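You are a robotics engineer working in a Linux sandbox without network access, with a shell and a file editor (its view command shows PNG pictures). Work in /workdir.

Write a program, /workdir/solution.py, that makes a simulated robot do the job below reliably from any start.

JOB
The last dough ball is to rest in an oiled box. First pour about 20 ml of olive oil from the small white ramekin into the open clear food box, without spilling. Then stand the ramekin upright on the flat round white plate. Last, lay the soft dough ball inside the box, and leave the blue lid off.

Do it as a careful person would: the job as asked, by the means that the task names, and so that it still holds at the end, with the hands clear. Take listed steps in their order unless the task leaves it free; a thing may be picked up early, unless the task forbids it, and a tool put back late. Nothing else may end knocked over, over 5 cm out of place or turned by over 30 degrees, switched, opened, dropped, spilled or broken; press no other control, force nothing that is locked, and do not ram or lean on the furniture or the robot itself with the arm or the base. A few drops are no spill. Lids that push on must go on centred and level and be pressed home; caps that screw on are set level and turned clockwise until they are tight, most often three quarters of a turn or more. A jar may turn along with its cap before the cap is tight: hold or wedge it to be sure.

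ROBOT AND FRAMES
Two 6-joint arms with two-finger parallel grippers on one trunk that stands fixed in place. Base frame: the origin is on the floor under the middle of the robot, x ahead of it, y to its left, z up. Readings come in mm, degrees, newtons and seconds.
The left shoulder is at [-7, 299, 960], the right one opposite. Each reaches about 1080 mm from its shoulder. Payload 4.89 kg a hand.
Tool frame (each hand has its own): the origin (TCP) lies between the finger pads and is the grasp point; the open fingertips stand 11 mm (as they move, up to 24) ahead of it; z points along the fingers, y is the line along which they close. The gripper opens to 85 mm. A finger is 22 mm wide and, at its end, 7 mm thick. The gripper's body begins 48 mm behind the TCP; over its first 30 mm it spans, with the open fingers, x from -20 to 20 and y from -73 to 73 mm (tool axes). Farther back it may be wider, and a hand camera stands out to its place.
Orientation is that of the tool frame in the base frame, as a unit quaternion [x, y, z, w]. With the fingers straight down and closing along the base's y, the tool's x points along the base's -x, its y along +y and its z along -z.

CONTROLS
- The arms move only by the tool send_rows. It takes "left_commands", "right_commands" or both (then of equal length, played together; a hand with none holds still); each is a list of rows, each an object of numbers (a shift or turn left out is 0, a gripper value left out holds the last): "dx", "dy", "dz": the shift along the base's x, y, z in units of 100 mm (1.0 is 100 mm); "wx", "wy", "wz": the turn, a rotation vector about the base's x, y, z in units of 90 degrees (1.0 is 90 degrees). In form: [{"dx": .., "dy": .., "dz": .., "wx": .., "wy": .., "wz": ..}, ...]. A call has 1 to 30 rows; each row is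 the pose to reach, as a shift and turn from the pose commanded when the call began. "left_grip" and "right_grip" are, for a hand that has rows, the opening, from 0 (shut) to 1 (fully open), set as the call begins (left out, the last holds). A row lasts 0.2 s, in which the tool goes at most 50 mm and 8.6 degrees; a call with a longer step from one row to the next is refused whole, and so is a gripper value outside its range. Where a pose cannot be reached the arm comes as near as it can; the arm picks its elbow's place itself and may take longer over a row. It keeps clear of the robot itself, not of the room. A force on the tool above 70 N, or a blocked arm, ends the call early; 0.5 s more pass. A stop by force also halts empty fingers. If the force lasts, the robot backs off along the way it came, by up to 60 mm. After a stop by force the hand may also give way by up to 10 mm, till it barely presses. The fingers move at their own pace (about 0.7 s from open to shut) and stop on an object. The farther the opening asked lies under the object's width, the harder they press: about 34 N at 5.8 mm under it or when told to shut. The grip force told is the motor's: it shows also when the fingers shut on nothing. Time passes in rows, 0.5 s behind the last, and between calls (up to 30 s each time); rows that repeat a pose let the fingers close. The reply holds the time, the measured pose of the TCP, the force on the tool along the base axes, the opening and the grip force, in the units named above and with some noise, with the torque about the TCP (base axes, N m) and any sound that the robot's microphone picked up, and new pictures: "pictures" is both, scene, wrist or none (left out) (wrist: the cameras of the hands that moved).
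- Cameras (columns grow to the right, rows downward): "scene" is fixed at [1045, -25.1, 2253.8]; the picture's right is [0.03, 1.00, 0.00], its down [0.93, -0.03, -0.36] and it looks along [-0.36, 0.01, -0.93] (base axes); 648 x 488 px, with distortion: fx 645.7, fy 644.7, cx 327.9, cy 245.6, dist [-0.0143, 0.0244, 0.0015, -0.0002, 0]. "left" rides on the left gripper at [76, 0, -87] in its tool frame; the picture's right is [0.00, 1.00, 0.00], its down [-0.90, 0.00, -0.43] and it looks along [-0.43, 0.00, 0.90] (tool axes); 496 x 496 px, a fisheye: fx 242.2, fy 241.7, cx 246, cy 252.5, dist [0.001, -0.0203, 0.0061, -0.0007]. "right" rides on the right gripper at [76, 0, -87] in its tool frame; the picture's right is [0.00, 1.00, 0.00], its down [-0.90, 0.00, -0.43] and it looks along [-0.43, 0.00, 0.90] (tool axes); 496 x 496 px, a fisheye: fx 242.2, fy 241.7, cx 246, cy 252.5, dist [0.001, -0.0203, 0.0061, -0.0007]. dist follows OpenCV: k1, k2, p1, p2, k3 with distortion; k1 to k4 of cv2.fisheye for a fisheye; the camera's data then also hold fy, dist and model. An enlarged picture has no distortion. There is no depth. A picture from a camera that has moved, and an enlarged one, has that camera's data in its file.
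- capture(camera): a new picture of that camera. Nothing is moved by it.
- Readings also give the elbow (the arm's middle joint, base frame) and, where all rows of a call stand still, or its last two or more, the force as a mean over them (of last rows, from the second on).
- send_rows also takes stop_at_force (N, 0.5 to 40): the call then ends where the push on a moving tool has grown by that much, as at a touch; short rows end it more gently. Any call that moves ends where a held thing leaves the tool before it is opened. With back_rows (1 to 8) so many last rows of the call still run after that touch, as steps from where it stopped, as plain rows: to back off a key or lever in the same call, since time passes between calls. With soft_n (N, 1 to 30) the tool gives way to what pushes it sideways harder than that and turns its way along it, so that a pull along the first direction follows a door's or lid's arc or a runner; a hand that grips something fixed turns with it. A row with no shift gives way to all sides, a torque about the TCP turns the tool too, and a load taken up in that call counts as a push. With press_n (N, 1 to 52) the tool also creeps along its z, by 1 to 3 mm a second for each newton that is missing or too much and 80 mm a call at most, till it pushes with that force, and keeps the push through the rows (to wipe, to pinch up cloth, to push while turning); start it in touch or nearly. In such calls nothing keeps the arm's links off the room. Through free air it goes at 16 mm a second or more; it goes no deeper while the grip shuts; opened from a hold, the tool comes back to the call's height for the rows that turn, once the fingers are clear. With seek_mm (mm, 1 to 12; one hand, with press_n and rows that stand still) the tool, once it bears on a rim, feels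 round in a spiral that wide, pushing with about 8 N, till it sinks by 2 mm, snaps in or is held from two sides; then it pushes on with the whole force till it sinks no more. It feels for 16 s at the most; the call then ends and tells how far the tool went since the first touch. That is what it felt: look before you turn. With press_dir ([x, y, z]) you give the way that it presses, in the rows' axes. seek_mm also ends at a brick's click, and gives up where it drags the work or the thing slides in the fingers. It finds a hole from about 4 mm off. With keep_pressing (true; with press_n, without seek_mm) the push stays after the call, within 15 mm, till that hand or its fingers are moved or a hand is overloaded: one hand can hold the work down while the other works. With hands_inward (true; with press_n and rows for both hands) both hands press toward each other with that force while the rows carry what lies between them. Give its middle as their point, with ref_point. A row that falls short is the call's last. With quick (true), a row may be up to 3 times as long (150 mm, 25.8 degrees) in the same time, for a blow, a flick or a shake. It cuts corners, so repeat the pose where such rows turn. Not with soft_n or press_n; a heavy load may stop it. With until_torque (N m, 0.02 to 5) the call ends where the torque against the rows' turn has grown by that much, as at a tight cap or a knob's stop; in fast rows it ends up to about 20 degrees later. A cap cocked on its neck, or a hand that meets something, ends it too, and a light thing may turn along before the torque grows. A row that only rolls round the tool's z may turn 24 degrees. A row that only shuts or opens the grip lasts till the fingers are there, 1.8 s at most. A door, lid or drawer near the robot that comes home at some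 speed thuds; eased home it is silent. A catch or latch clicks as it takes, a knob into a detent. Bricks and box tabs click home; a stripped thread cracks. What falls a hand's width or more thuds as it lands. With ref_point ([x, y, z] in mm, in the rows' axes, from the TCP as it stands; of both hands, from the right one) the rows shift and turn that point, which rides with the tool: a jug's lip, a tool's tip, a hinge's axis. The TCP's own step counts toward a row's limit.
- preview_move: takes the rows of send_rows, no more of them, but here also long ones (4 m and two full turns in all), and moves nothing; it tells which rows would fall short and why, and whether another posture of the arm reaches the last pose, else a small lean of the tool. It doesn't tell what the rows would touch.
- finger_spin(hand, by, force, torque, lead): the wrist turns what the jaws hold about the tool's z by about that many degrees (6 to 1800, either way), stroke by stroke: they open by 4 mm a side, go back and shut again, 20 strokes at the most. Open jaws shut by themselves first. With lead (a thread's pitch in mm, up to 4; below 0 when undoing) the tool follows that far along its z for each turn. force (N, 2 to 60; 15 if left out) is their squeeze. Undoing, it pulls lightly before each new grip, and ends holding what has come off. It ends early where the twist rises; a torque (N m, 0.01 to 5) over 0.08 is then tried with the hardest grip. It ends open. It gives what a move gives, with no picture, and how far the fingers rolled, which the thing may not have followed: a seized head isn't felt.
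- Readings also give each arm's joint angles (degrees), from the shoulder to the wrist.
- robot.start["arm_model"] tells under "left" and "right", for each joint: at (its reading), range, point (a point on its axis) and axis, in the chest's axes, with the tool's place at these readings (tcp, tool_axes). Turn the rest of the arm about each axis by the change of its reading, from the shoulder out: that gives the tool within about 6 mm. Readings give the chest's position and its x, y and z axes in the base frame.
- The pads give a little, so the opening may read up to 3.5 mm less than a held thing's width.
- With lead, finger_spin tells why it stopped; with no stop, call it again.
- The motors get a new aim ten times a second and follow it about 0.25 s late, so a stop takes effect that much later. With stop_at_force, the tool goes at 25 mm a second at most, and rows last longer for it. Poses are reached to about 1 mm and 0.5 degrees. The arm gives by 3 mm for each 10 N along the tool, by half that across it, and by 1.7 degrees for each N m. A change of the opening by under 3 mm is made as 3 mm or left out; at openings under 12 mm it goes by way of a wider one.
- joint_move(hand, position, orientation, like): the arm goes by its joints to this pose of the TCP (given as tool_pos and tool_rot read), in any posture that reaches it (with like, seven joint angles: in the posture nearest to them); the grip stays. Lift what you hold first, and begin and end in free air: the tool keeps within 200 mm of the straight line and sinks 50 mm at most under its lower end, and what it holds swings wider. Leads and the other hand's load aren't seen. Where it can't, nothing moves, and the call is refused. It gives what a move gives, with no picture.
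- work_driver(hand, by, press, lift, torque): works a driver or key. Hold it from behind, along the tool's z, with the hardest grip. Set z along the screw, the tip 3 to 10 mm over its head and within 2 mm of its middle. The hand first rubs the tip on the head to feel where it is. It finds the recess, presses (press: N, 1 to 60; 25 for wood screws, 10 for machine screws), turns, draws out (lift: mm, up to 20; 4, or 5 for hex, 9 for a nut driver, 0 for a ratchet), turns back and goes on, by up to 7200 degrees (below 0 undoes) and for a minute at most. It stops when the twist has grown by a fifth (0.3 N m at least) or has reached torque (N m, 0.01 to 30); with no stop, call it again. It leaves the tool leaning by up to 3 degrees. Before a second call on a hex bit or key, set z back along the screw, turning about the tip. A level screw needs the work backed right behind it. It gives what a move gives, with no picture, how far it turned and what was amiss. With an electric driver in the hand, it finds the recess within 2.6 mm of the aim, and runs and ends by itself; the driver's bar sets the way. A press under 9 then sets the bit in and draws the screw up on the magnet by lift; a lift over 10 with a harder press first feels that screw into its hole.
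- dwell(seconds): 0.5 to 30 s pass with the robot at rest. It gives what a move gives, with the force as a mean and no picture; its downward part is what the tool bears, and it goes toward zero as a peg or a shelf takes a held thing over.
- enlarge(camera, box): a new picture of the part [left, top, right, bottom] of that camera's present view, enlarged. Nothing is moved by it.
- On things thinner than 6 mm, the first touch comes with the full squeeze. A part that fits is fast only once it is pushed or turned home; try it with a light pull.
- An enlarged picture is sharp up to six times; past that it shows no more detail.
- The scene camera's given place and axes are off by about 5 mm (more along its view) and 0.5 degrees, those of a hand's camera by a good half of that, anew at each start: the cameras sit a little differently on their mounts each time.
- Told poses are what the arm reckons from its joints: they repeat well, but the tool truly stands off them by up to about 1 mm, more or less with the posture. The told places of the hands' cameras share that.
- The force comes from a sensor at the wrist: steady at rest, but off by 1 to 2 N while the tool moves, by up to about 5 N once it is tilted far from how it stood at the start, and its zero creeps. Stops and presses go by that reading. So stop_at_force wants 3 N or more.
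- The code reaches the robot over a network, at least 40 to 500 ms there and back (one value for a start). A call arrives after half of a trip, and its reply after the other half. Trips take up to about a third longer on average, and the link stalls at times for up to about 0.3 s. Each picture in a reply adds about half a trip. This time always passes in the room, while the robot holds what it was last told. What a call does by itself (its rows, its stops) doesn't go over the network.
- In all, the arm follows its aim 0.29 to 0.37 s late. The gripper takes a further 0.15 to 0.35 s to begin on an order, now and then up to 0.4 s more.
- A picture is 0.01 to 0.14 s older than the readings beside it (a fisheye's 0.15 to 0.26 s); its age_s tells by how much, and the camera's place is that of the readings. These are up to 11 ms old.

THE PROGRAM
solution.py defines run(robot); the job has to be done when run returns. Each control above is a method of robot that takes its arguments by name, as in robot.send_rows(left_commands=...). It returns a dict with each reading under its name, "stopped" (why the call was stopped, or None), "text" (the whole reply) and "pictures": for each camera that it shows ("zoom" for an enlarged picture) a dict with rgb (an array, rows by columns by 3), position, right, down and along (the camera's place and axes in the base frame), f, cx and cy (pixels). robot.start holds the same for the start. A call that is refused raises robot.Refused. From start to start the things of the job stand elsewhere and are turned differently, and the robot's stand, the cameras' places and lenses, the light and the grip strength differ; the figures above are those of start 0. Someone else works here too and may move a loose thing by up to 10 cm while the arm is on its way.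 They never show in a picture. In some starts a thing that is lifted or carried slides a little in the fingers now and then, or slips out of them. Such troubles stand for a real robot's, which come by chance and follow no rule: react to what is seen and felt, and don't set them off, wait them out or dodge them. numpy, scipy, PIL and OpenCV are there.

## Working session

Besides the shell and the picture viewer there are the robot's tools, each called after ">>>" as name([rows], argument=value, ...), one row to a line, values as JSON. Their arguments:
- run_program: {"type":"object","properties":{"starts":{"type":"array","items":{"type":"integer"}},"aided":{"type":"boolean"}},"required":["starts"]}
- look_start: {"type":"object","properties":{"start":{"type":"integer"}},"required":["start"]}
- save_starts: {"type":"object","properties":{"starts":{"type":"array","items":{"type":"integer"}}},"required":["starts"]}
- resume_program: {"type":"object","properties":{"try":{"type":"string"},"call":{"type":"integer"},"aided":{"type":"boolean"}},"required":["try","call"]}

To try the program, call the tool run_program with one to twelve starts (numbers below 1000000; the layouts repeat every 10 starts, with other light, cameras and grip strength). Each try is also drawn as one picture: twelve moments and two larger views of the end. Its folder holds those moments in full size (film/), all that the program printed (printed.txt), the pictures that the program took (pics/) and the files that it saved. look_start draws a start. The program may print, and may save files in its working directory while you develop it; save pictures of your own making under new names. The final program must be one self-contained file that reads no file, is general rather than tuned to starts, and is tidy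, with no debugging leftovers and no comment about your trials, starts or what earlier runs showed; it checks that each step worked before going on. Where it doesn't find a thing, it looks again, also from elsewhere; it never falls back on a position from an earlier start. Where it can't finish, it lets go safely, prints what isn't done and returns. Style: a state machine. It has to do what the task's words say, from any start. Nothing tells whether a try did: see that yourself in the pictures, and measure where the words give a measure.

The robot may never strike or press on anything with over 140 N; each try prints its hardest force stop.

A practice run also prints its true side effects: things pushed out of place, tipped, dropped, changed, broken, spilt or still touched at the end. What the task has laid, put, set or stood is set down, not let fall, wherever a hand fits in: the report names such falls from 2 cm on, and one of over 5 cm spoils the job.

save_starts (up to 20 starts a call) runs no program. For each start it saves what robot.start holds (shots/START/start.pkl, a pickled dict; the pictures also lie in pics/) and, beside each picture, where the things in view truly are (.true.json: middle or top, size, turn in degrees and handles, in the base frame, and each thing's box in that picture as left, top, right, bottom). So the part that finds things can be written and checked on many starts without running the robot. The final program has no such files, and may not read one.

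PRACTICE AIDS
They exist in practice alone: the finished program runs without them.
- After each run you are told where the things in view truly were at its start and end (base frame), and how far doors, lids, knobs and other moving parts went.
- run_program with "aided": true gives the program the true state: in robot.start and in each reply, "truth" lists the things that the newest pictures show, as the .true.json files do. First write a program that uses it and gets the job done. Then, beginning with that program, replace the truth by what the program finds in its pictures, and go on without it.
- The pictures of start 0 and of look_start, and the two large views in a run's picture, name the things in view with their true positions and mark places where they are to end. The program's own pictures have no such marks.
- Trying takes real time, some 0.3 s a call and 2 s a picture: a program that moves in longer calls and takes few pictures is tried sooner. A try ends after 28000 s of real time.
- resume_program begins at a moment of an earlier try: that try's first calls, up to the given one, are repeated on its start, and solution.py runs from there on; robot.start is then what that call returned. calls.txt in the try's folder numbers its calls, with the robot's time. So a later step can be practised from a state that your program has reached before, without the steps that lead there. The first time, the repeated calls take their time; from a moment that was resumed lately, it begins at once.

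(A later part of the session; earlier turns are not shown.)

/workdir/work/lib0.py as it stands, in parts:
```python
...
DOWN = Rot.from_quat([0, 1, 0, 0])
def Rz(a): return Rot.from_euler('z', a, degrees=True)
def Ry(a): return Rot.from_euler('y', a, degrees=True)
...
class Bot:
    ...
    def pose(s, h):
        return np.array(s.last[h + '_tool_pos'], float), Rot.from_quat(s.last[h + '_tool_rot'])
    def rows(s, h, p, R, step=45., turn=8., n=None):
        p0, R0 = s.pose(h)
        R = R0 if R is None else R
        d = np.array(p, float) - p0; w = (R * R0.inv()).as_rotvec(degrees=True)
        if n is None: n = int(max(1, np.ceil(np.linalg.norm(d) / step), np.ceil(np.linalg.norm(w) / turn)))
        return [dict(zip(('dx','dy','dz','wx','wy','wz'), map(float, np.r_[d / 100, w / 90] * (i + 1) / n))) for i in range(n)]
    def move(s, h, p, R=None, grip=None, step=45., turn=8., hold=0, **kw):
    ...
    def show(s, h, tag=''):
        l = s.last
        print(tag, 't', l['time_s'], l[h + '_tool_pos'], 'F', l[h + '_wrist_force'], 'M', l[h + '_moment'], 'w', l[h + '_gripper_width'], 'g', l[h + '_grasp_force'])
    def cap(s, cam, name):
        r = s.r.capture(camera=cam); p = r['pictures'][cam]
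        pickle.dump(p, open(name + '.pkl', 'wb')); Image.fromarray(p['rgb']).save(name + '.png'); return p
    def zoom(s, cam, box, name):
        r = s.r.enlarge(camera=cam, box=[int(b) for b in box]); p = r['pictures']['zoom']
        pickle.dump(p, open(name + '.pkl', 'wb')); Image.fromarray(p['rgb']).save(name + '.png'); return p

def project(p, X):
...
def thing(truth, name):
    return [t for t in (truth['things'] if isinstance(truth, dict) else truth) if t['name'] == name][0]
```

>>> run_program(starts=[0], aided=true)

```text
start 0: the program ran to its end; ended at 30 s after 18 calls; force stops 0; side effects: none; picture: runs/002_start0/film.png
truly, at the start (base frame, mm): oil ramekin middle [679.0, 12.0, 923.0], turned 70.0 degrees; food box middle [607.0, -184.0, 934.0], turned -2.0 degrees; side plate middle [650.0, 230.0, 910.0], turned -90.0 degrees; dough ball middle [885.0, -229.0, 917.0]
truly, at the end (base frame, mm): oil ramekin middle [679.0, 12.0, 923.0], turned 70.0 degrees; food box middle [607.0, -184.0, 934.0], turned -2.0 degrees; side plate middle [650.0, 230.0, 910.0], turned -90.0 degrees; dough ball middle [885.0, -229.0, 917.0]; lid middle [650.0, -450.0, 918.0], turned -90.0 degrees; basil sprig middle [812.0, 363.0, 997.0], turned -111.0 degrees
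, 90.1, 89.9, 10.4]
right_elbow: [145.9, -397.0, 1376.0]
chest position: [-0.0, -0.0, 960.0]
chest axes: [[1.0, 0.0, 0.0], [0.0, 1.0, 0.0], [0.0, 0.0, 1.0]]
time_s: 24.5
left_tool_pos: [520.6, 12.3, 1000.7]
left_tool_rot: [0.0, 0.868, 0.001, 0.497]
left_wrist_force: [-1.9, 0.7, -2.6]
left_mean force: [-1.78, 0.55, -2.62]
left_moment: [0.12, -0.38, -0.09]
left_gripper_width: 85.2
left_grasp_force: 0.1
left_joint angles: [42.1, 21.8, 0.0, 120.4, 193.8, 125.4, 24.5]
left_elbow: [172.0, 309.0, 1354.8]
right_tool_pos: [607.8, -184.2, 1133.0]
right_tool_rot: [0.001, 1.0, 0.001, 0.0]
right_wrist_force: [0.4, -0.1, 0.0]
right_mean force: [0.3, 0.1, -0.15]
right_moment: [-0.01, 0.07, 0.0]
right_gripper_width: 85.2
right_grasp_force: 0.0
right_joint angles: [10.3, 12.1, 0.0, 78.0, 90.1, 89.9, 10.4]
right_elbow: [145.9, -397.0, 1376.0]
chest position: [-0.0, -0.0, 960.0]
chest axes: [[1.0, 0.0, 0.0], [0.0, 1.0, 0.0], [0.0, 0.0, 1.0]]
time_s: 27.2
left_tool_pos: [520.6, 12.3, 1000.7]
left_tool_rot: [0.0, 0.868, 0.001, 0.497]
left_wrist_force: [-1.9, 0.4, -2.4]
left_mean force: [-1.81, 0.55, -2.61]
left_moment: [0.13, -0.35, -0.06]
left_gripper_width: 85.2
left_grasp_force: 0.1
left_joint angles: [42.1, 21.8, 0.0, 120.4, 193.8, 125.4, 24.5]
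left_elbow: [172.0, 309.0, 1354.8]
right_tool_pos: [607.8, -184.2, 1133.0]
right_tool_rot: [0.001, 1.0, 0.001, 0.0]
right_wrist_force: [0.6, -0.2, -0.2]
right_mean force: [0.3, 0.11, -0.16]
right_moment: [0.0, 0.09, -0.01]
right_gripper_width: 85.2
right_grasp_force: 0.1
right_joint angles: [10.3, 12.1, 0.0, 78.0, 90.1, 89.9, 10.4]
right_elbow: [145.9, -397.0, 1376.0]
chest position: [-0.0, -0.0, 960.0]
chest axes: [[1.0, 0.0, 0.0], [0.0, 1.0, 0.0], [0.0, 0.0, 1.0]]
time_s: 30.0
left_tool_pos: [520.6, 12.3, 1000.7]
left_tool_rot: [0.0, 0.868, 0.001, 0.497]
left_wrist_force: [-1.8, 0.6, -2.5]
left_mean force: [-1.79, 0.56, -2.61]
left_moment: [0.12, -0.35, -0.09]
left_gripper_width: 85.2
left_grasp_force: 0.0
left_joint angles: [42.1, 21.8, 0.0, 120.4, 193.8, 125.4, 24.5]
left_elbow: [172.0, 309.0, 1354.8]
right_tool_pos: [607.8, -184.2, 1133.0]
right_tool_rot: [0.001, 1.0, 0.001, 0.0]
right_wrist_force: [0.1, 0.3, -0.3]
right_mean force: [0.3, 0.13, -0.12]
right_moment: [-0.06, 0.02, 0.0]
right_gripper_width: 85.2
right_grasp_force: 0.1
right_joint angles: [10.3, 12.1, 0.0, 78.0, 90.1, 89.9, 10.4]
right_elbow: [145.9, -397.0, 1376.0]
chest position: [-0.0, -0.0, 960.0]
chest axes: [[1.0, 0.0, 0.0], [0.0, 1.0, 0.0], [0.0, 0.0, 1.0]]
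```

```bash
cd /workdir; ls runs/002_start0 runs/002_start0/*/; head -c 3500 runs/002_start0/printed.txt; cat runs/002_start0/calls.txt | cut -c1-200
cat > work/mont.py <<'EOF'
import sys
from PIL import Image
out=sys.argv[1]; cols=int(sys.argv[2]); size=int(sys.argv[3]); fs=sys.argv[4:]
ims=[Image.open(f).convert('RGB') for f in fs]
ims=[i.resize((size,int(size*i.height/i.width)),Image.LANCZOS) for i in ims]
h=max(i.height for i in ims); rows=(len(ims)+cols-1)//cols
W=Image.new('RGB',(size*cols,h*rows))
for k,i in enumerate(ims): W.paste(i,((k%cols)*size,(k//cols)*h))
W.save(out)
EOF
cd runs/002_start0; python3 ../../work/mont.py ../../work/a.png 3 496 z_ram.png z_dough.png z_box.png l_top.png l_top_z.png r_top.png r_box.png l_side.png l_side_z.png
```

```text
runs/002_start0:
calls.txt
film
film.png
l_side.pkl
l_side.png
l_side_z.pkl
l_side_z.png
l_top.pkl
l_top.png
l_top_z.pkl
l_top_z.png
pics
printed.txt
r_box.pkl
r_box.png
r_top.pkl
r_top.png
solution.py
z_box.pkl
z_box.png
z_dough.pkl
z_dough.png
z_ram.pkl
z_ram.png

runs/002_start0/film/:
00_0s.png
01_0s.png
02_9s.png
03_9s.png
04_16s.png
05_16s.png
06_22s.png
07_22s.png
08_27s.png
09_27s.png
10_30s.png
11_30s.png

runs/002_start0/pics/:
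000_left.json
000_left.png
000_right.json
000_right.png
000_scene.json
000_scene.png
001_zoom.json
001_zoom.png
002_zoom.json
002_zoom.png
003_zoom.json
003_zoom.png
005_left.json
005_left.png
006_zoom.json
006_zoom.png
009_right.json
009_right.png
011_right.json
011_right.png
015_left.json
015_left.png
016_zoom.json
016_zoom.png
[{'name': 'oil ramekin', 'centre': [679.0, 12.0, 923.0], 'size': [90.0, 88.0, 46.0], 'yaw': 70.0, 'tilt': 0, 'foot_top_z': [900.0, 946.0]}, {'name': 'food box', 'centre': [607.0, -184.0, 934.0], 'size': [182.0, 157.0, 68.0], 'yaw': -2.0, 'tilt': 0, 'foot_top_z': [900.0, 968.0]}, {'name': 'side plate', 'centre': [650.0, 230.0, 910.0], 'size': [200.0, 197.0, 20.0], 'yaw': -90.0, 'tilt': 0, 'foot_top_z': [900.0, 920.0]}, {'name': 'dough ball', 'centre': [885.0, -229.0, 917.0], 'corners': [[953.0, -244.0, 911.0], [888.0, -157.0, 911.0], [819.0, -255.0, 911.0], [869.0, -299.0, 911.0]], 'top_z': 938.0}]
{'position': array([1045. ,  -25.1, 2253.8]), 'right': array([0.0329, 0.9995, 0.    ]), 'down': array([ 0.934 , -0.0307, -0.3559]), 'along': array([-0.3557,  0.0117, -0.9345]), 'f': 3928.5, 'cx': 256.4, 'cy': -124.2, 'age_s': 0.085, 'rgb': (488, 648, 3)}
{'position': array([1045. ,  -25.1, 2253.8]), 'right': array([0.0329, 0.9995, 0.    ]), 'down': array([ 0.934 , -0.0307, -0.3559]), 'along': array([-0.3557,  0.0117, -0.9345]), 'f': 2858.7, 'cx': 784.1, 'cy': -485.1, 'age_s': 0.082, 'rgb': (488, 648, 3)}
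{'position': array([1045. ,  -25.1, 2253.8]), 'right': array([0.0329, 0.9995, 0.    ]), 'down': array([ 0.934 , -0.0307, -0.3559]), 'along': array([-0.3557,  0.0117, -0.9345]), 'f': 2244.2, 'cx': 605.3, 'cy': 138.0, 'age_s': 0.107, 'rgb': (488, 648, 3)}
time_s: 4.3
left_tool_pos: [698.8, 12.0, 1053.8]
left_tool_rot: [0.0, 1.0, 0.001, -0.001]
left_wrist_force: [-0.1, 0.5, 0.4]
left_moment: [-0.08, 0.0, 0.01]
left_gripper_width: 85.2
left_grasp_force: 0.0
left_joint angles: [22.4, 36.9, 0.0, 53.8, 90.5, 90.0, 22.3]
left_elbow: [293.0, 316.2, 1300.0]
right_tool_pos: [392.1, -266.1, 1297.3]
right_tool_rot: [0.001, 1.0, 0.0, 0.001]
right_wrist_force: [-0.7, -0.3, 0.1]
right_moment: [0.02, -0.08, 0.0]
right_gripper_width: 85.2
right_grasp_force: 0.0
right_joint angles: [3.4, -15.4, 0.0, 79.8, 64.5, 90.0, 3.5]
right_elbow: [-53.1, -420.0, 1370.0]
left joints allow a turn about the tool's z of: [190.0, -150.0]
chest position: [-0.3, -0.0, 960.0]
chest axes: [[1.0, -0.0001, 0.0004], [0.0001, 1.0, 0.0], [-0.0004, 0.0, 1.0]]
[{'name': 'oil ramekin', 'centre': [679.0, 12.0, 923.0], 'size': [90.0, 88.0, 46.0], 'yaw': 70.0, 'tilt': 0, 'foot_top_z': [900.0, 946.0]}, {'name': 'food box', 'centre': [607.0, -184.0, 934.0], 'size': [182.0, 157.0, 68.0], 'yaw': -2.0, 'tilt': 0, 'foot_top_z': [900.0, 968.0]}, {'name': 'side plate', 'centre': [650.0, 230.0, 910.0], 'size': [200.0, 197.0, 20.0], 'yaw': -90.0, 'tilt': 0, 'foot_top_z': [900.0, 920.0]}, {'name': 'dough ball', 'centre': [885.0, -229.0, 917.0], 'corners': [[953.0, -244.0, 911.0], [888.0, -157.0, 911.0], [819.0, -255.0, 911.0], [869.0, -299.0, 911.0]], 'top_z': 938.0}, {'name': 'flour bowl', 'centre': [935.0, 204.0, 940.0], 'size': [237.0, 237.0, 79.0], 'yaw': -90.0, 'tilt': 0, 'foot_top_z': [900.0, 979.0]}, {'name': 'basil sprig',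 'centre': [812.0, 363.0, 997.0], 'size': [76.0, 95.0, 165.0], 'yaw': -111.0, 'tilt': 39, 'foot_top_z': [898.0, 1095.0]}, {'name': 'serving spoon', 'centre': [931.0, 249.0, 955.0], 'size': [222.0, 46.0, 27.0], 'yaw': -87.0, 'tilt': 30, 'foot_top_z': [888.0, 1023.0]}, {'name': 'basil sprig', 'centre': [770.0, 426.0, 989.0], 'size': [95.0, 62.0, 152.0], 'yaw': -85.0, 'tilt': 11, 'foot_top_z': [904.0, 1074.0]}, {'name': 'basil sprig', 'centre': [877.0, 393.0, 986.0], 'size': [99.0, 83.0, 156.0], 'yaw': -92.0, 'tilt': 38, 'foot_top_z': [888.0, 1085.0]}, {'name': 'wide glass', 'centr1 0.1 s enlarge
2 0.7 s enlarge
3 1.2 s enlarge
4 4.3 s send_rows
5 4.5 s capture
6 5.0 s enlarge
7 9.5 s send_rows
8 9.7 s capture
9 13.0 s send_rows
10 13.2 s capture
11 15.7 s send_rows
12 18.1 s send_rows
13 18.4 s capture
14 18.8 s enlarge
15 21.8 s dwell
16 24.5 s dwell
17 27.2 s dwell
18 30.0 s dwell
```

View /workdir/work/a.png

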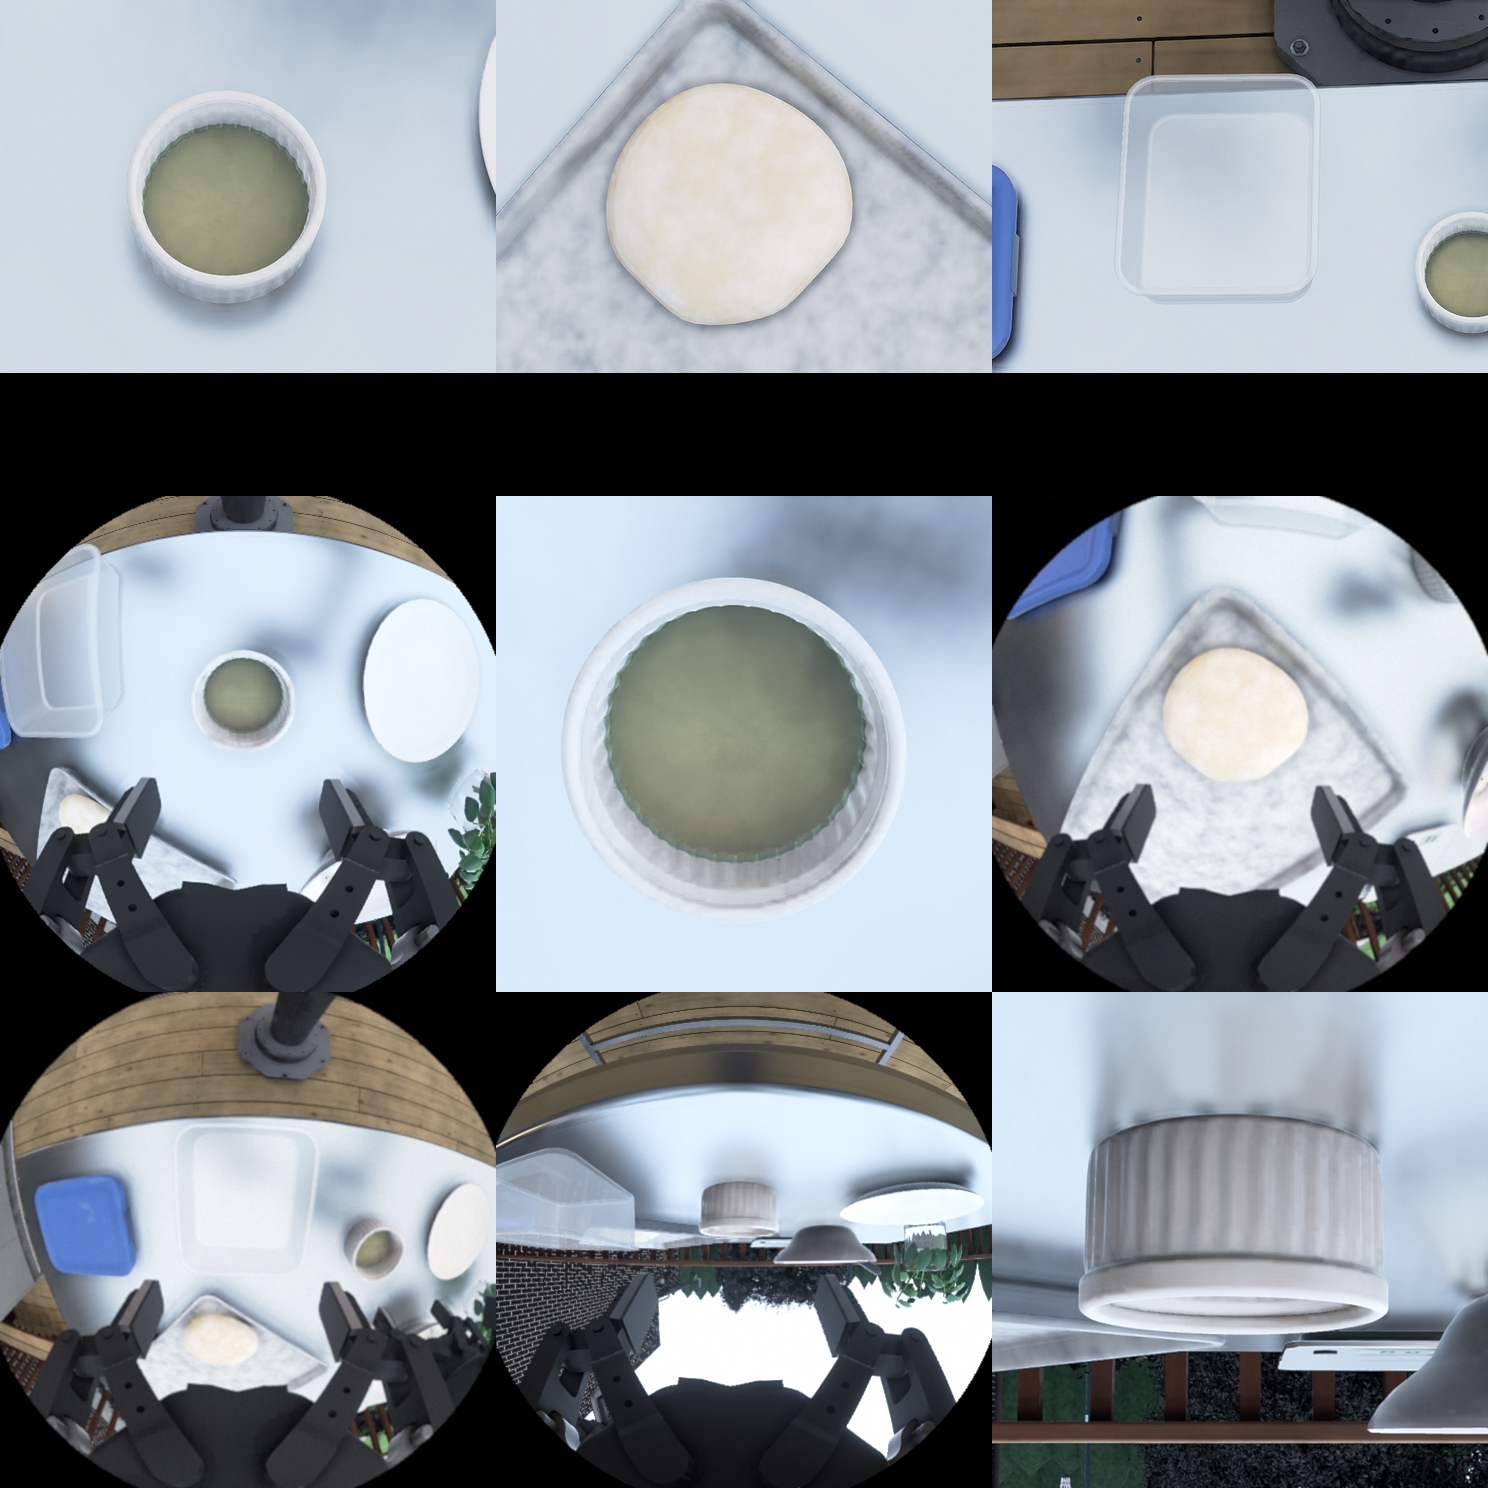

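```bash
cd /workdir; cat work/lib0.py > solution.py; cat >> solution.py <<'EOF'

def run(robot):
    b = Bot(robot)
    T = robot.start['truth']
    do = np.array(thing(T, 'dough ball')['centre']); bx = np.array(thing(T, 'food box')['centre'])
    sc = robot.start['pictures']['scene']
    # left camera watches from the side
    b.move('left', [650, 60, 1150], DOWN)
    Rl = Rz(-50) * Ry(-55) * Rz(180) * DOWN
    print(robot.preview_move(left_commands=b.rows('left', [720, -30, 1030], Rl, n=20))['text'])
    b.move('right', do + [0, 0, 130], DOWN)
    def snap(n):
        u, v = project(sc, b.pose('right')[0]); b.zoom('scene', [u-60, v-45, u+60, v+45], 'z%d' % n)
        b.cap('right', 'r%d' % n)
        r = robot.capture(camera='scene'); print(thing(r['truth'], 'dough ball'))
    b.move('right', [do[0], do[1], 960], DOWN, hold=3); b.show('right')
    for z in range(955, 919, -5):
        b.move('right', [do[0], do[1], z], DOWN, hold=3); b.show('right', z); print(b.last.get('right_mean force'))
        if b.last['right_wrist_force'][2] > 25: break
    snap(0)
    for w in (70, 55, 40):
        b.move('right', [do[0], do[1], z], DOWN, grip=w, hold=5); b.show('right', w); print(b.last.get('right_mean force'))
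    snap(1)
    for z in (940, 960, 980, 1020):
        b.move('right', [do[0], do[1], z], DOWN, step=8, hold=3); b.show('right', z); print(b.last.get('right_mean force'))
    snap(2)
    r = robot.dwell(seconds=5); b.last = r; b.show('right'); print(b.last.get('right_mean force'))
    snap(3)
EOF
```

```text
(no output)
```

>>> run_program(starts=[0], aided=true)

```text
start 0: the program ran to its end; ended at 49 s after 32 calls; force stops 0; side effects: none; picture: runs/003_start0/film.png
truly, at the start (base frame, mm): oil ramekin middle [679.0, 12.0, 923.0], turned 70.0 degrees; food box middle [607.0, -184.0, 934.0], turned -2.0 degrees; side plate middle [650.0, 230.0, 910.0], turned -90.0 degrees; dough ball middle [885.0, -229.0, 917.0]
truly, at the end (base frame, mm): oil ramekin middle [679.0, 12.0, 923.0], turned 70.0 degrees; food box middle [607.0, -184.0, 934.0], turned -2.0 degrees; side plate middle [650.0, 230.0, 910.0], turned -90.0 degrees; dough ball middle [882.0, -231.0, 917.0]; baking tray middle [1037.0, -268.0, 913.0], turned -41.0 degrees; lid middle [650.0, -450.0, 918.0], turned -90.0 degrees; basil sprig middle [812.0, 363.0, 997.0], turned -111.0 degrees; kitchen scale tare button middle [1094.0, 75.0, 919.0], slid to -0.0 (shut 0.0, open 2.0); flour bowl middle [935.0, 204.0, 940.0], turned -90.0 degrees; serving spoon middle [931.0, 249.0, 955.0], turned -87.0 degrees; basil sprig middle [770.0, 426.0, 989.0], turned -85.0 degrees; basil sprig middle [877.0, 393.0, 986.0], turned -92.0 degrees
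truly, parts that move: kitchen scale tare button slides from 0 (shut) to 2 (open) mm: -0 at the start, -0 to -0 on the way, -0 at the end
 -0.02] w 85.2 g 0.1
[0.29, 0.01, 0.35]
950 t 12.4 [885.0, -228.7, 950.7] F [0.1, 0.4, 0.4] M [-0.06, 0.04, -0.01] w 85.2 g 0.1
[0.18, 0.22, 0.24]
945 t 14.1 [884.8, -228.5, 945.1] F [0.3, -0.7, 0.1] M [0.08, 0.05, 0.0] w 85.2 g 0.1
[0.38, -0.12, 0.4]
940 t 15.7 [884.7, -229.7, 940.6] F [0.2, 0.2, 3.0] M [-0.03, 0.07, 0.01] w 85.2 g 0.5
[0.42, 0.39, 2.89]
935 t 17.3 [885.5, -228.8, 937.4] F [0.2, -0.2, 5.8] M [-0.05, 0.08, -0.01] w 85.2 g 0.9
[-0.13, -0.32, 6.27]
930 t 18.9 [885.1, -228.7, 933.0] F [0.1, -0.2, 10.6] M [-0.06, 0.03, -0.01] w 85.7 g 1.1
[0.15, -0.24, 11.2]
925 t 20.6 [885.3, -228.5, 928.2] F [0.2, -0.1, 16.2] M [-0.08, 0.04, 0.0] w 86.4 g 3.5
[0.23, -0.32, 16.93]
920 t 22.2 [885.5, -229.3, 923.6] F [-0.3, 1.2, 22.6] M [-0.09, 0.01, 0.0] w 88.1 g 5.9
[-0.12, 0.98, 23.59]
{'name': 'dough ball', 'centre': [886.0, -229.0, 915.0], 'corners': [[957.0, -242.0, 911.0], [892.0, -151.0, 909.0], [815.0, -220.0, 911.0], [868.0, -305.0, 913.0]], 'top_z': 937.0}
70 t 25.7 [885.7, -228.8, 925.7] F [-0.5, -1.0, 32.4] M [0.03, 0.07, 0.01] w 73.2 g 16.4
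[-0.31, -0.62, 30.82]
55 t 28.5 [885.4, -228.7, 925.7] F [0.0, -0.5, 42.3] M [0.12, 0.06, 0.0] w 63.6 g 19.7
[0.14, 0.27, 38.31]
40 t 30.6 [885.3, -228.7, 928.8] F [0.2, 0.5, 55.7] M [0.0, 0.05, -0.03] w 43.7 g 22.8
[0.13, 0.93, 55.38]
{'name': 'dough ball', 'centre': [886.0, -231.0, 917.0], 'corners': [[956.0, -267.0, 916.0], [946.0, -187.0, 915.0], [819.0, -198.0, 915.0], [819.0, -278.0, 915.0]], 'top_z': 942.0}
940 t 33.7 [884.9, -229.4, 929.4] F [2.0, 1.6, 37.3] M [-0.03, -0.01, -0.02] w 42.7 g 13.7
[2.15, 1.34, 37.72]
STOP stopped in row 7 (right hand): the held thing left the tool; the commanded pose is now the measured one
960 t 36.0 [882.3, -229.3, 937.7] F [0.5, 0.4, 1.6] M [-0.04, 0.07, -0.01] w 38.9 g 2.5
[0.46, 0.22, -0.57]
980 t 38.6 [885.3, -229.3, 979.6] F [0.3, 0.0, -0.7] M [-0.03, 0.07, -0.03] w 40.1 g 0.0
[0.39, 0.2, -0.37]
1020 t 41.2 [885.0, -229.0, 1020.2] F [0.4, 0.2, -0.1] M [-0.03, 0.06, -0.02] w 40.1 g 0.1
[0.31, 0.04, 0.11]
{'name': 'dough ball', 'centre': [882.0, -231.0, 917.0], 'corners': [[966.0, -245.0, 920.0], [893.0, -153.0, 914.0], [800.0, -258.0, 920.0], [910.0, -296.0, 915.0]], 'top_z': 942.0}
 t 48.1 [885.0, -229.0, 1020.3] F [0.2, -0.2, 0.1] M [0.01, 0.04, -0.02] w 40.1 g 0.1
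[0.38, 0.03, 0.05]
{'name': 'dough ball', 'centre': [882.0, -231.0, 917.0], 'corners': [[966.0, -245.0, 920.0], [893.0, -153.0, 914.0], [800.0, -258.0, 920.0], [910.0, -296.0, 915.0]], 'top_z': 942.0}
```

```bash
cd /workdir/runs/003_start0; head -5 printed.txt | cut -c1-600; python3 ../../work/mont.py ../../work/a.png 4 400 z0.png z1.png z2.png z3.png r0.png r1.png r2.png r3.png
```

```text
every row is in reach
 t 9.2 [885.4, -227.9, 959.4] F [0.0, 0.2, 0.1] M [-0.05, 0.0, -0.01] w 85.2 g 0.1
955 t 10.8 [885.0, -229.9, 954.8] F [0.3, 0.0, 0.4] M [-0.01, 0.06, -0.02] w 85.2 g 0.1
[0.29, 0.01, 0.35]
950 t 12.4 [885.0, -228.7, 950.7] F [0.1, 0.4, 0.4] M [-0.06, 0.04, -0.01] w 85.2 g 0.1
```

View /workdir/work/a.png

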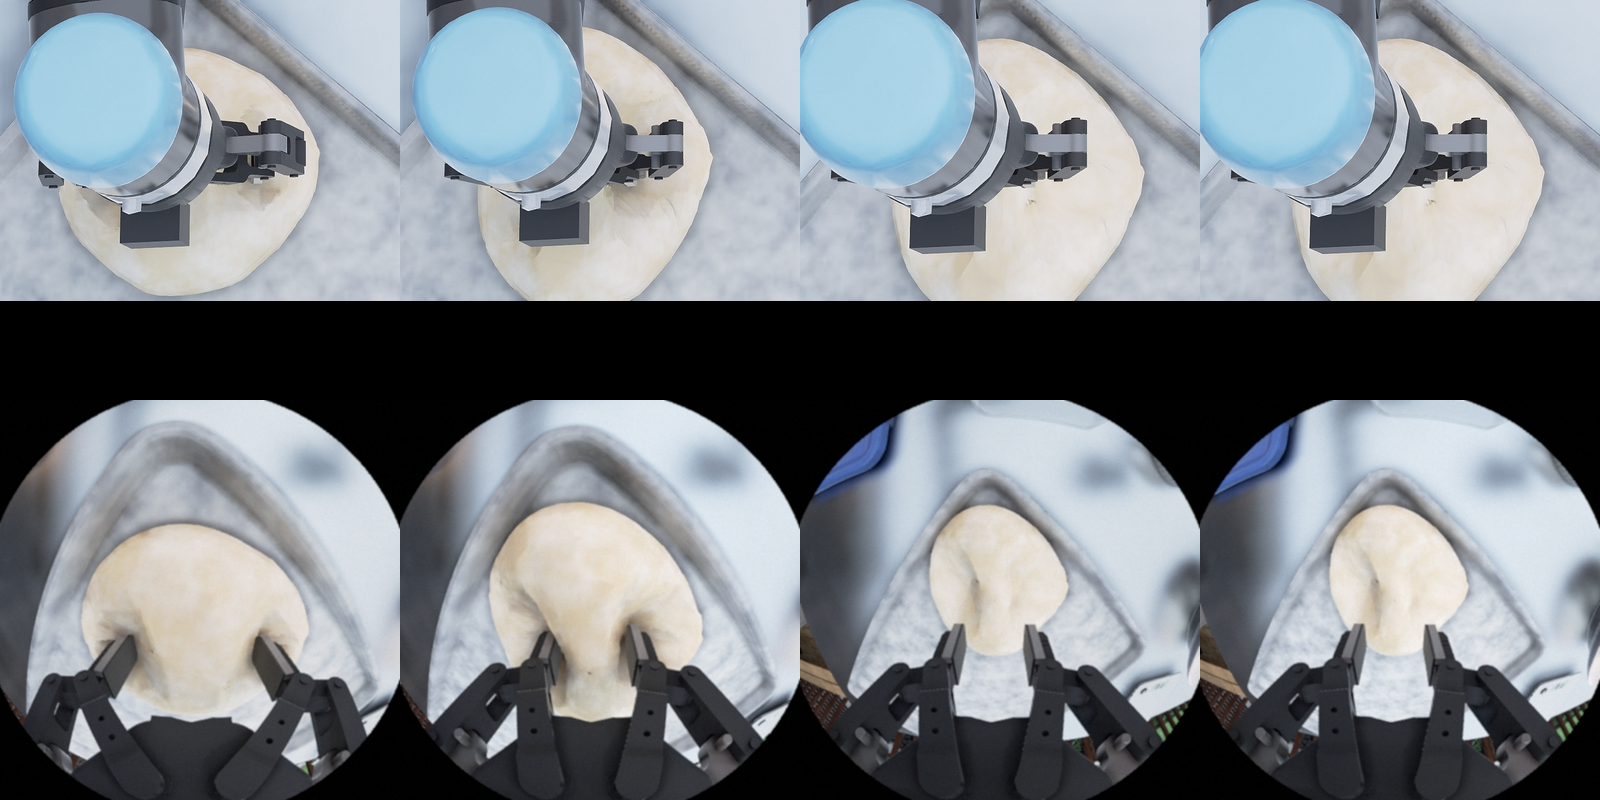

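View /workdir/runs/003_start0/film.png

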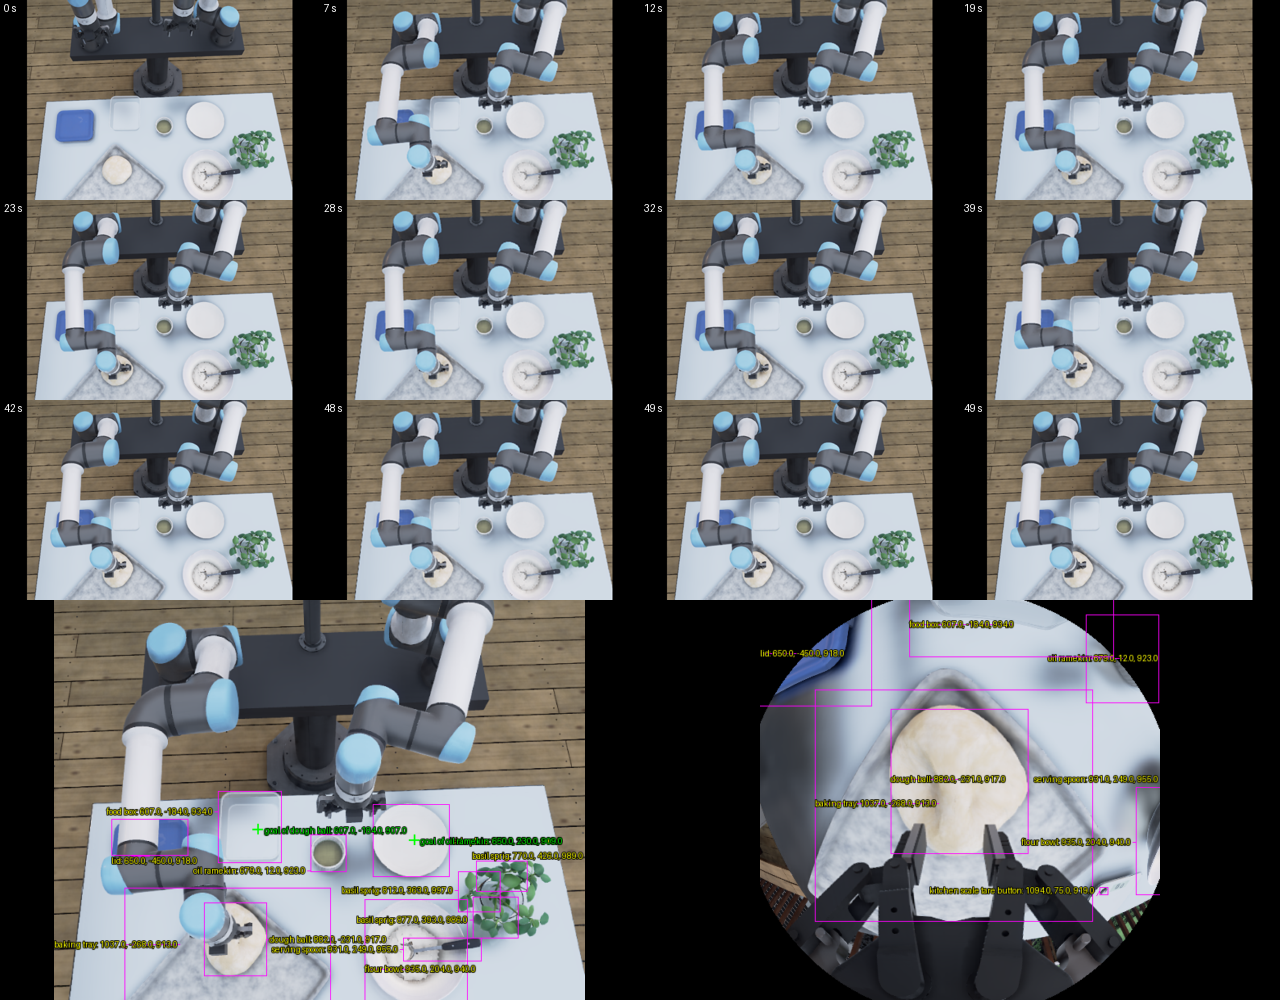

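```bash
cd /workdir; cat >> work/lib0.py <<'EOF'
FS = [645.7,595.3,419.3,527.2,544.9,559.4,514.1,391.8,471.4,583.0,410.1,433.2,577.6,500.6,460.3,525.9,523.1,564.2,494.8,487.6]
def startno(robot): return int(np.argmin(np.abs(np.array(FS) - robot.start['pictures']['scene']['f'])))
EOF
cat work/lib0.py > solution.py; cat >> solution.py <<'EOF'

def run(robot):
    b = Bot(robot)
    k = startno(robot)
    T = robot.start['truth']
    do = np.array(thing(T, 'dough ball')['centre']); bx = np.array(thing(T, 'food box')['centre'])
    # left camera watches from the side
    Rl = Rz(-50) * Ry(-50) * Rz(90) * DOWN
    b.move('left', do + [-140, 190, 120], Rl)
    z0, z1, w, off = {0: (920, 928, 0, 0), 1: (920, 928, 20, 0), 4: (925, 934, 0, 0), 6: (918, 928, 15, 35)}[k]
    do[1] += off
    b.move('right', do + [0, 0, 130], DOWN)
    def snap(n):
        p = b.cap('left', 'l%d' % n)
        u, v = project(p, b.pose('right')[0] - [0, 0, 20]); b.zoom('left', [u-100, v-100, u+100, v+100], 'z%d' % n)
        b.cap('right', 'r%d' % n)
        r = robot.capture(camera='scene'); print(thing(r['truth'], 'dough ball'))
    def sh(t): b.show('right', t); print('    mean', b.last.get('right_mean force'))
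    b.move('right', [do[0], do[1], 960], DOWN, hold=3); sh('free')
    b.move('right', [do[0], do[1], z0], DOWN, step=6, hold=3); sh('down')
    b.move('right', [do[0], do[1], z1], DOWN, grip=w, step=2, hold=6); sh('shut')
    snap(0)
    for z in (945, 965, 1020):
        b.move('right', [do[0], do[1], z], DOWN, step=6, hold=3); sh(z)
    snap(1)
    for i in range(2):
        r = robot.dwell(seconds=5); b.last = r; sh('dwell')
    snap(2)
EOF
```

```text
(no output)
```

>>> run_program(starts=[0,1,4,6], aided=true)

```text
start 0: the program ran to its end; ended at 39 s after 22 calls; force stops 0; side effects: dough is still touched; picture: runs/004_start0/film.png
truly, at the start (base frame, mm): oil ramekin middle [679.0, 12.0, 923.0], turned 70.0 degrees; food box middle [607.0, -184.0, 934.0], turned -2.0 degrees; side plate middle [650.0, 230.0, 910.0], turned -90.0 degrees; dough ball middle [885.0, -229.0, 917.0]
truly, at the end (base frame, mm): oil ramekin middle [679.0, 12.0, 923.0], turned 70.0 degrees; food box middle [607.0, -184.0, 934.0], turned -2.0 degrees; side plate middle [650.0, 230.0, 910.0], turned -90.0 degrees; dough ball middle [885.0, -230.0, 988.0]; baking tray middle [1037.0, -268.0, 913.0], turned -41.0 degrees; flour bowl middle [935.0, 204.0, 940.0], turned -90.0 degrees; lid middle [650.0, -450.0, 918.0], turned -90.0 degrees; serving spoon middle [931.0, 249.0, 955.0], turned -87.0 degrees; kitchen scale tare button middle [1094.0, 75.0, 919.0], slid to -0.0 (shut 0.0, open 2.0); basil sprig middle [812.0, 363.0, 997.0], turned -111.0 degrees; basil sprig middle [877.0, 393.0, 986.0], turned -92.0 degrees
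truly, parts that move: kitchen scale tare button slides from 0 (shut) to 2 (open) mm: -0 at the start, -0 to -0 on the way, -0 at the end
free t 8.4 [885.0, -229.4, 960.7] F [0.0, -0.2, 0.0] M [0.01, 0.02, -0.02] w 85.2 g 0.1
    mean [0.54, 0.1, -0.39]
down t 11.3 [885.8, -228.6, 929.4] F [-0.5, -0.4, 15.4] M [-0.07, 0.01, -0.01] w 87.1 g 4.9
    mean [-0.15, -0.35, 17.2]
shut t 13.9 [885.2, -228.5, 935.7] F [0.3, 0.5, 29.3] M [-0.01, 0.06, -0.02] w 34.1 g 19.2
    mean [0.05, 0.28, 25.6]
{'name': 'dough ball', 'centre': [886.0, -229.0, 917.0], 'corners': [[953.0, -267.0, 912.0], [941.0, -183.0, 915.0], [820.0, -194.0, 913.0], [825.0, -278.0, 913.0]], 'top_z': 951.0}
945 t 17.5 [885.5, -229.2, 937.3] F [0.8, -0.1, 16.0] M [0.03, -0.03, 0.0] w 10.3 g 26.1
    mean [1.16, 0.3, 15.65]
965 t 19.9 [883.7, -229.4, 955.4] F [0.1, 0.0, -2.4] M [-0.03, 0.02, -0.02] w 9.6 g 22.5
    mean [0.17, 0.15, -2.48]
1020 t 23.5 [884.7, -229.3, 1019.8] F [0.1, 0.4, -2.7] M [-0.09, 0.05, -0.01] w 7.2 g 29.4
    mean [0.17, 0.11, -2.45]
{'name': 'dough ball', 'centre': [884.0, -230.0, 991.0], 'corners': [[959.0, -262.0, 986.0], [964.0, -204.0, 975.0], [815.0, -194.0, 984.0], [803.0, -260.0, 983.0]], 'top_z': 1057.0}
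dwell t 30.9 [884.7, -229.3, 1019.9] F [0.4, 0.5, -2.3] M [-0.1, 0.08, -0.02] w 6.7 g 28.1
    mean [0.25, 0.15, -2.51]
dwell t 36.7 [884.7, -229.3, 1019.9] F [0.0, -0.1, -2.7] M [-0.01, 0.04, -0.02] w 6.7 g 27.8
    mean [0.27, 0.15, -2.51]
{'name': 'dough ball', 'centre': [885.0, -230.0, 988.0], 'corners': [[959.0, -262.0, 981.0], [950.0, -193.0, 978.0], [816.0, -194.0, 980.0], [804.0, -260.0, 978.0]], 'top_z': 1061.0}

start 1: the program ran to its end; ended at 34 s after 22 calls; force stops 0; side effects: dough is still touched; picture: runs/004_start1/film.png
truly, at the start (base frame, mm): oil ramekin middle [590.0, 100.0, 923.0], turned -90.0 degrees; food box middle [535.0, -72.0, 934.0], turned 76.0 degrees; side plate middle [563.0, 269.0, 910.0], turned -83.0 degrees; dough ball middle [835.0, -179.0, 917.0]; lid middle [600.0, -400.0, 918.0], turned -90.0 degrees; basil sprig middle [762.0, 413.0, 997.0], turned -111.0 degrees
truly, at the end (base frame, mm): oil ramekin middle [590.0, 100.0, 923.0], turned -90.0 degrees; food box middle [535.0, -72.0, 934.0], turned 76.0 degrees; side plate middle [563.0, 269.0, 910.0], turned -83.0 degrees; dough ball middle [828.0, -178.0, 978.0]; baking tray middle [987.0, -218.0, 913.0], turned -41.0 degrees; flour bowl middle [885.0, 254.0, 940.0], turned -90.0 degrees; lid middle [600.0, -400.0, 918.0], turned -90.0 degrees; serving spoon middle [881.0, 299.0, 955.0], turned -87.0 degrees; kitchen scale tare button middle [1044.0, 125.0, 919.0], slid to -0.0 (shut 0.0, open 2.0)
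truly, parts that move: kitchen scale tare button slides from 0 (shut) to 2 (open) mm: -0 at the start, -0 to -0 on the way, -0 at the end
free t 6.6 [835.8, -179.2, 960.5] F [0.0, 0.0, 0.3] M [0.0, -0.01, 0.0] w 85.3 g 0.2
    mean [0.27, 0.03, -0.19]
down t 9.3 [835.1, -179.1, 928.9] F [0.3, -0.5, 15.6] M [0.01, 0.01, 0.0] w 87.2 g 3.0
    mean [0.22, -0.55, 17.1]
shut t 12.8 [836.0, -178.5, 935.6] F [-0.2, 1.0, 27.9] M [0.0, 0.01, -0.01] w 27.6 g 17.5
    mean [-0.25, 0.05, 25.25]
{'name': 'dough ball', 'centre': [836.0, -179.0, 917.0], 'corners': [[904.0, -216.0, 913.0], [892.0, -134.0, 914.0], [770.0, -144.0, 912.0], [775.0, -228.0, 912.0]], 'top_z': 946.0}
945 t 15.3 [834.6, -179.0, 937.2] F [2.0, 1.4, 14.6] M [0.03, -0.01, 0.01] w 22.4 g 10.3
    mean [2.32, 0.84, 14.81]
965 t 17.6 [833.7, -179.8, 956.4] F [0.0, -0.2, -2.8] M [0.02, -0.02, -0.02] w 21.1 g 6.1
    mean [-0.15, -0.05, -2.78]
1020 t 21.1 [835.9, -178.6, 1020.7] F [0.0, 0.5, -3.1] M [-0.06, -0.01, -0.02] w 20.9 g 4.0
    mean [0.03, 0.39, -2.84]
{'name': 'dough ball', 'centre': [831.0, -179.0, 983.0], 'corners': [[896.0, -208.0, 948.0], [888.0, -141.0, 951.0], [766.0, -144.0, 996.0], [771.0, -227.0, 996.0]], 'top_z': 1032.0}
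dwell t 27.4 [835.8, -178.8, 1020.5] F [-0.2, 0.6, -3.1] M [-0.07, -0.05, -0.01] w 20.4 g 4.3
    mean [-0.04, 0.51, -3.16]
dwell t 33.0 [835.8, -178.8, 1020.5] F [0.1, 0.5, -3.2] M [-0.07, -0.03, -0.02] w 20.4 g 3.7
    mean [0.0, 0.54, -3.13]
{'name': 'dough ball', 'centre': [828.0, -178.0, 978.0], 'corners': [[886.0, -207.0, 932.0], [867.0, -130.0, 948.0], [766.0, -144.0, 996.0], [770.0, -226.0, 995.0]], 'top_z': 1033.0}

start 4: the program ran to its end; ended at 42 s after 22 calls; force stops 0; side effects: dough is still touched; picture: runs/004_start4/film.png
truly, at the start (base frame, mm): oil ramekin middle [682.0, 78.0, 923.0], turned 179.0 degrees; food box middle [591.0, -130.0, 934.0], turned -54.0 degrees; side plate middle [580.0, 417.0, 910.0], turned 174.0 degrees; dough ball middle [885.0, -179.0, 917.0]; lid middle [650.0, -400.0, 918.0], turned -90.0 degrees; basil sprig middle [812.0, 413.0, 997.0], turned -111.0 degrees; basil sprig middle [770.0, 476.0, 989.0], turned -85.0 degrees
truly, at the end (base frame, mm): oil ramekin middle [682.0, 78.0, 923.0], turned 179.0 degrees; food box middle [591.0, -130.0, 934.0], turned -54.0 degrees; side plate middle [580.0, 417.0, 910.0], turned 174.0 degrees; dough ball middle [885.0, -179.0, 984.0]; baking tray middle [1037.0, -218.0, 913.0], turned -41.0 degrees; flour bowl middle [935.0, 254.0, 940.0], turned -90.0 degrees; lid middle [650.0, -400.0, 918.0], turned -90.0 degrees; serving spoon middle [931.0, 299.0, 955.0], turned -87.0 degrees; kitchen scale tare button middle [1094.0, 125.0, 919.0], slid to -0.0 (shut 0.0, open 2.0); basil sprig middle [812.0, 413.0, 997.0], turned -111.0 degrees
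truly, parts that move: kitchen scale tare button slides from 0 (shut) to 2 (open) mm: -0 at the start, -0 to -0 on the way, -0 at the end
free t 8.1 [885.1, -179.1, 960.8] F [-0.1, -0.2, 0.7] M [0.05, -0.01, 0.01] w 85.2 g 0.1
    mean [0.54, 0.09, -0.26]
down t 10.9 [885.6, -179.0, 932.3] F [-0.7, 0.3, 12.3] M [-0.08, -0.07, 0.01] w 86.0 g 1.6
    mean [-0.65, 0.23, 13.63]
shut t 13.4 [885.0, -178.7, 939.4] F [-0.3, 0.6, 21.7] M [0.01, -0.06, 0.0] w 38.0 g 15.9
    mean [0.11, 0.45, 18.04]
{'name': 'dough ball', 'centre': [886.0, -180.0, 917.0], 'corners': [[952.0, -217.0, 911.0], [940.0, -133.0, 913.0], [820.0, -144.0, 912.0], [827.0, -229.0, 911.0]], 'top_z': 953.0}
945 t 17.9 [885.3, -179.4, 940.5] F [0.4, 0.0, 14.1] M [0.03, -0.02, 0.01] w 12.0 g 19.5
    mean [0.38, 0.0, 14.2]
965 t 21.2 [884.4, -178.9, 956.8] F [-0.1, -0.1, -2.2] M [0.01, -0.01, -0.02] w 8.0 g 29.4
    mean [-0.09, 0.01, -2.24]
1020 t 25.1 [885.0, -178.8, 1020.0] F [0.2, 0.2, -2.2] M [-0.03, 0.02, -0.01] w 7.2 g 27.5
    mean [0.03, 0.1, -2.17]
{'name': 'dough ball', 'centre': [885.0, -179.0, 986.0], 'corners': [[958.0, -210.0, 978.0], [948.0, -141.0, 976.0], [818.0, -144.0, 978.0], [807.0, -210.0, 974.0]], 'top_z': 1052.0}
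dwell t 33.6 [885.0, -178.8, 1020.0] F [0.1, -0.1, -2.5] M [0.01, 0.01, -0.01] w 6.8 g 26.4
    mean [0.2, 0.21, -2.26]
dwell t 39.5 [885.0, -178.8, 1020.0] F [0.2, 0.2, -2.2] M [-0.02, 0.03, -0.01] w 6.8 g 26.7
    mean [0.18, 0.16, -2.27]
{'name': 'dough ball', 'centre': [885.0, -179.0, 984.0], 'corners': [[958.0, -210.0, 974.0], [948.0, -141.0, 972.0], [818.0, -144.0, 976.0], [807.0, -210.0, 972.0]], 'top_z': 1055.0}

start 6: the program ran to its end; ended at 41 s after 22 calls; force stops 0; side effects: dough is still touched; picture: runs/004_start6/film.png
truly, at the start (base frame, mm): oil ramekin middle [642.0, -6.0, 923.0], turned 94.0 degrees; food box middle [639.0, -205.0, 934.0], turned 79.0 degrees; side plate middle [607.0, 240.0, 910.0], turned 89.0 degrees; dough ball middle [885.0, -229.0, 917.0]; lid middle [650.0, -450.0, 918.0], turned -90.0 degrees
truly, at the end (base frame, mm): oil ramekin middle [642.0, -6.0, 923.0], turned 94.0 degrees; food box middle [639.0, -205.0, 934.0], turned 79.0 degrees; side plate middle [607.0, 240.0, 910.0], turned 89.0 degrees; dough ball middle [886.0, -213.0, 968.0]; baking tray middle [1037.0, -268.0, 913.0], turned -41.0 degrees; flour bowl middle [935.0, 204.0, 940.0], turned -90.0 degrees; kitchen scale tare button middle [1094.0, 75.0, 919.0], slid to -0.0 (shut 0.0, open 2.0); lid middle [650.0, -450.0, 918.0], turned -90.0 degrees; serving spoon middle [931.0, 249.0, 955.0], turned -87.0 degrees
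truly, parts that move: kitchen scale tare button slides from 0 (shut) to 2 (open) mm: -0 at the start, -0 to -0 on the way, -0 at the end
free t 8.1 [884.8, -194.8, 960.3] F [0.4, 0.3, -0.3] M [-0.04, 0.06, 0.01] w 85.2 g 0.1
    mean [0.91, 0.2, -1.03]
down t 11.2 [885.9, -195.1, 925.6] F [0.1, -2.3, 13.5] M [-0.51, 0.01, 0.01] w 85.9 g 0.7
    mean [0.15, -2.5, 14.68]
shut t 14.8 [885.2, -193.7, 933.3] F [-0.7, -4.0, 22.7] M [-0.3, 0.01, -0.03] w 23.9 g 21.6
    mean [0.39, -3.26, 20.98]
{'name': 'dough ball', 'centre': [885.0, -220.0, 919.0], 'corners': [[944.0, -260.0, 915.0], [949.0, -177.0, 927.0], [826.0, -172.0, 920.0], [832.0, -270.0, 915.0]], 'top_z': 947.0}
945 t 18.8 [884.8, -192.8, 935.9] F [1.3, -0.2, 6.9] M [-0.09, 0.0, 0.01] w 17.7 g 14.4
    mean [1.55, -0.4, 6.69]
965 t 21.3 [884.3, -193.7, 960.7] F [0.0, -0.4, -2.8] M [0.1, 0.0, -0.01] w 17.1 g 10.7
    mean [-0.06, -0.26, -2.75]
1020 t 24.8 [885.1, -194.6, 1020.3] F [0.3, -0.4, -3.0] M [0.13, 0.05, 0.0] w 16.7 g 9.6
    mean [0.12, -0.2, -2.89]
{'name': 'dough ball', 'centre': [885.0, -217.0, 976.0], 'corners': [[960.0, -234.0, 963.0], [956.0, -188.0, 1010.0], [821.0, -175.0, 988.0], [811.0, -236.0, 968.0]], 'top_z': 1038.0}
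dwell t 32.6 [885.1, -194.6, 1020.4] F [0.2, -0.2, -3.1] M [0.09, 0.03, -0.01] w 16.7 g 9.1
    mean [0.21, -0.21, -3.06]
dwell t 38.4 [885.1, -194.6, 1020.4] F [0.2, -0.3, -3.0] M [0.1, 0.03, 0.0] w 16.4 g 8.4
    mean [0.2, -0.24, -3.05]
{'name': 'dough ball', 'centre': [886.0, -213.0, 968.0], 'corners': [[961.0, -226.0, 952.0], [958.0, -190.0, 1007.0], [810.0, -182.0, 988.0], [812.0, -229.0, 951.0]], 'top_z': 1040.0}
```

```bash
cd /workdir/runs/; python3 ../work/mont.py ../work/a.png 4 380 $(for s in 0 1 4 6; do for f in z0 z2 r0 r2; do echo 004_start$s/$f.png; done; done)
```

```text
(no output)
```

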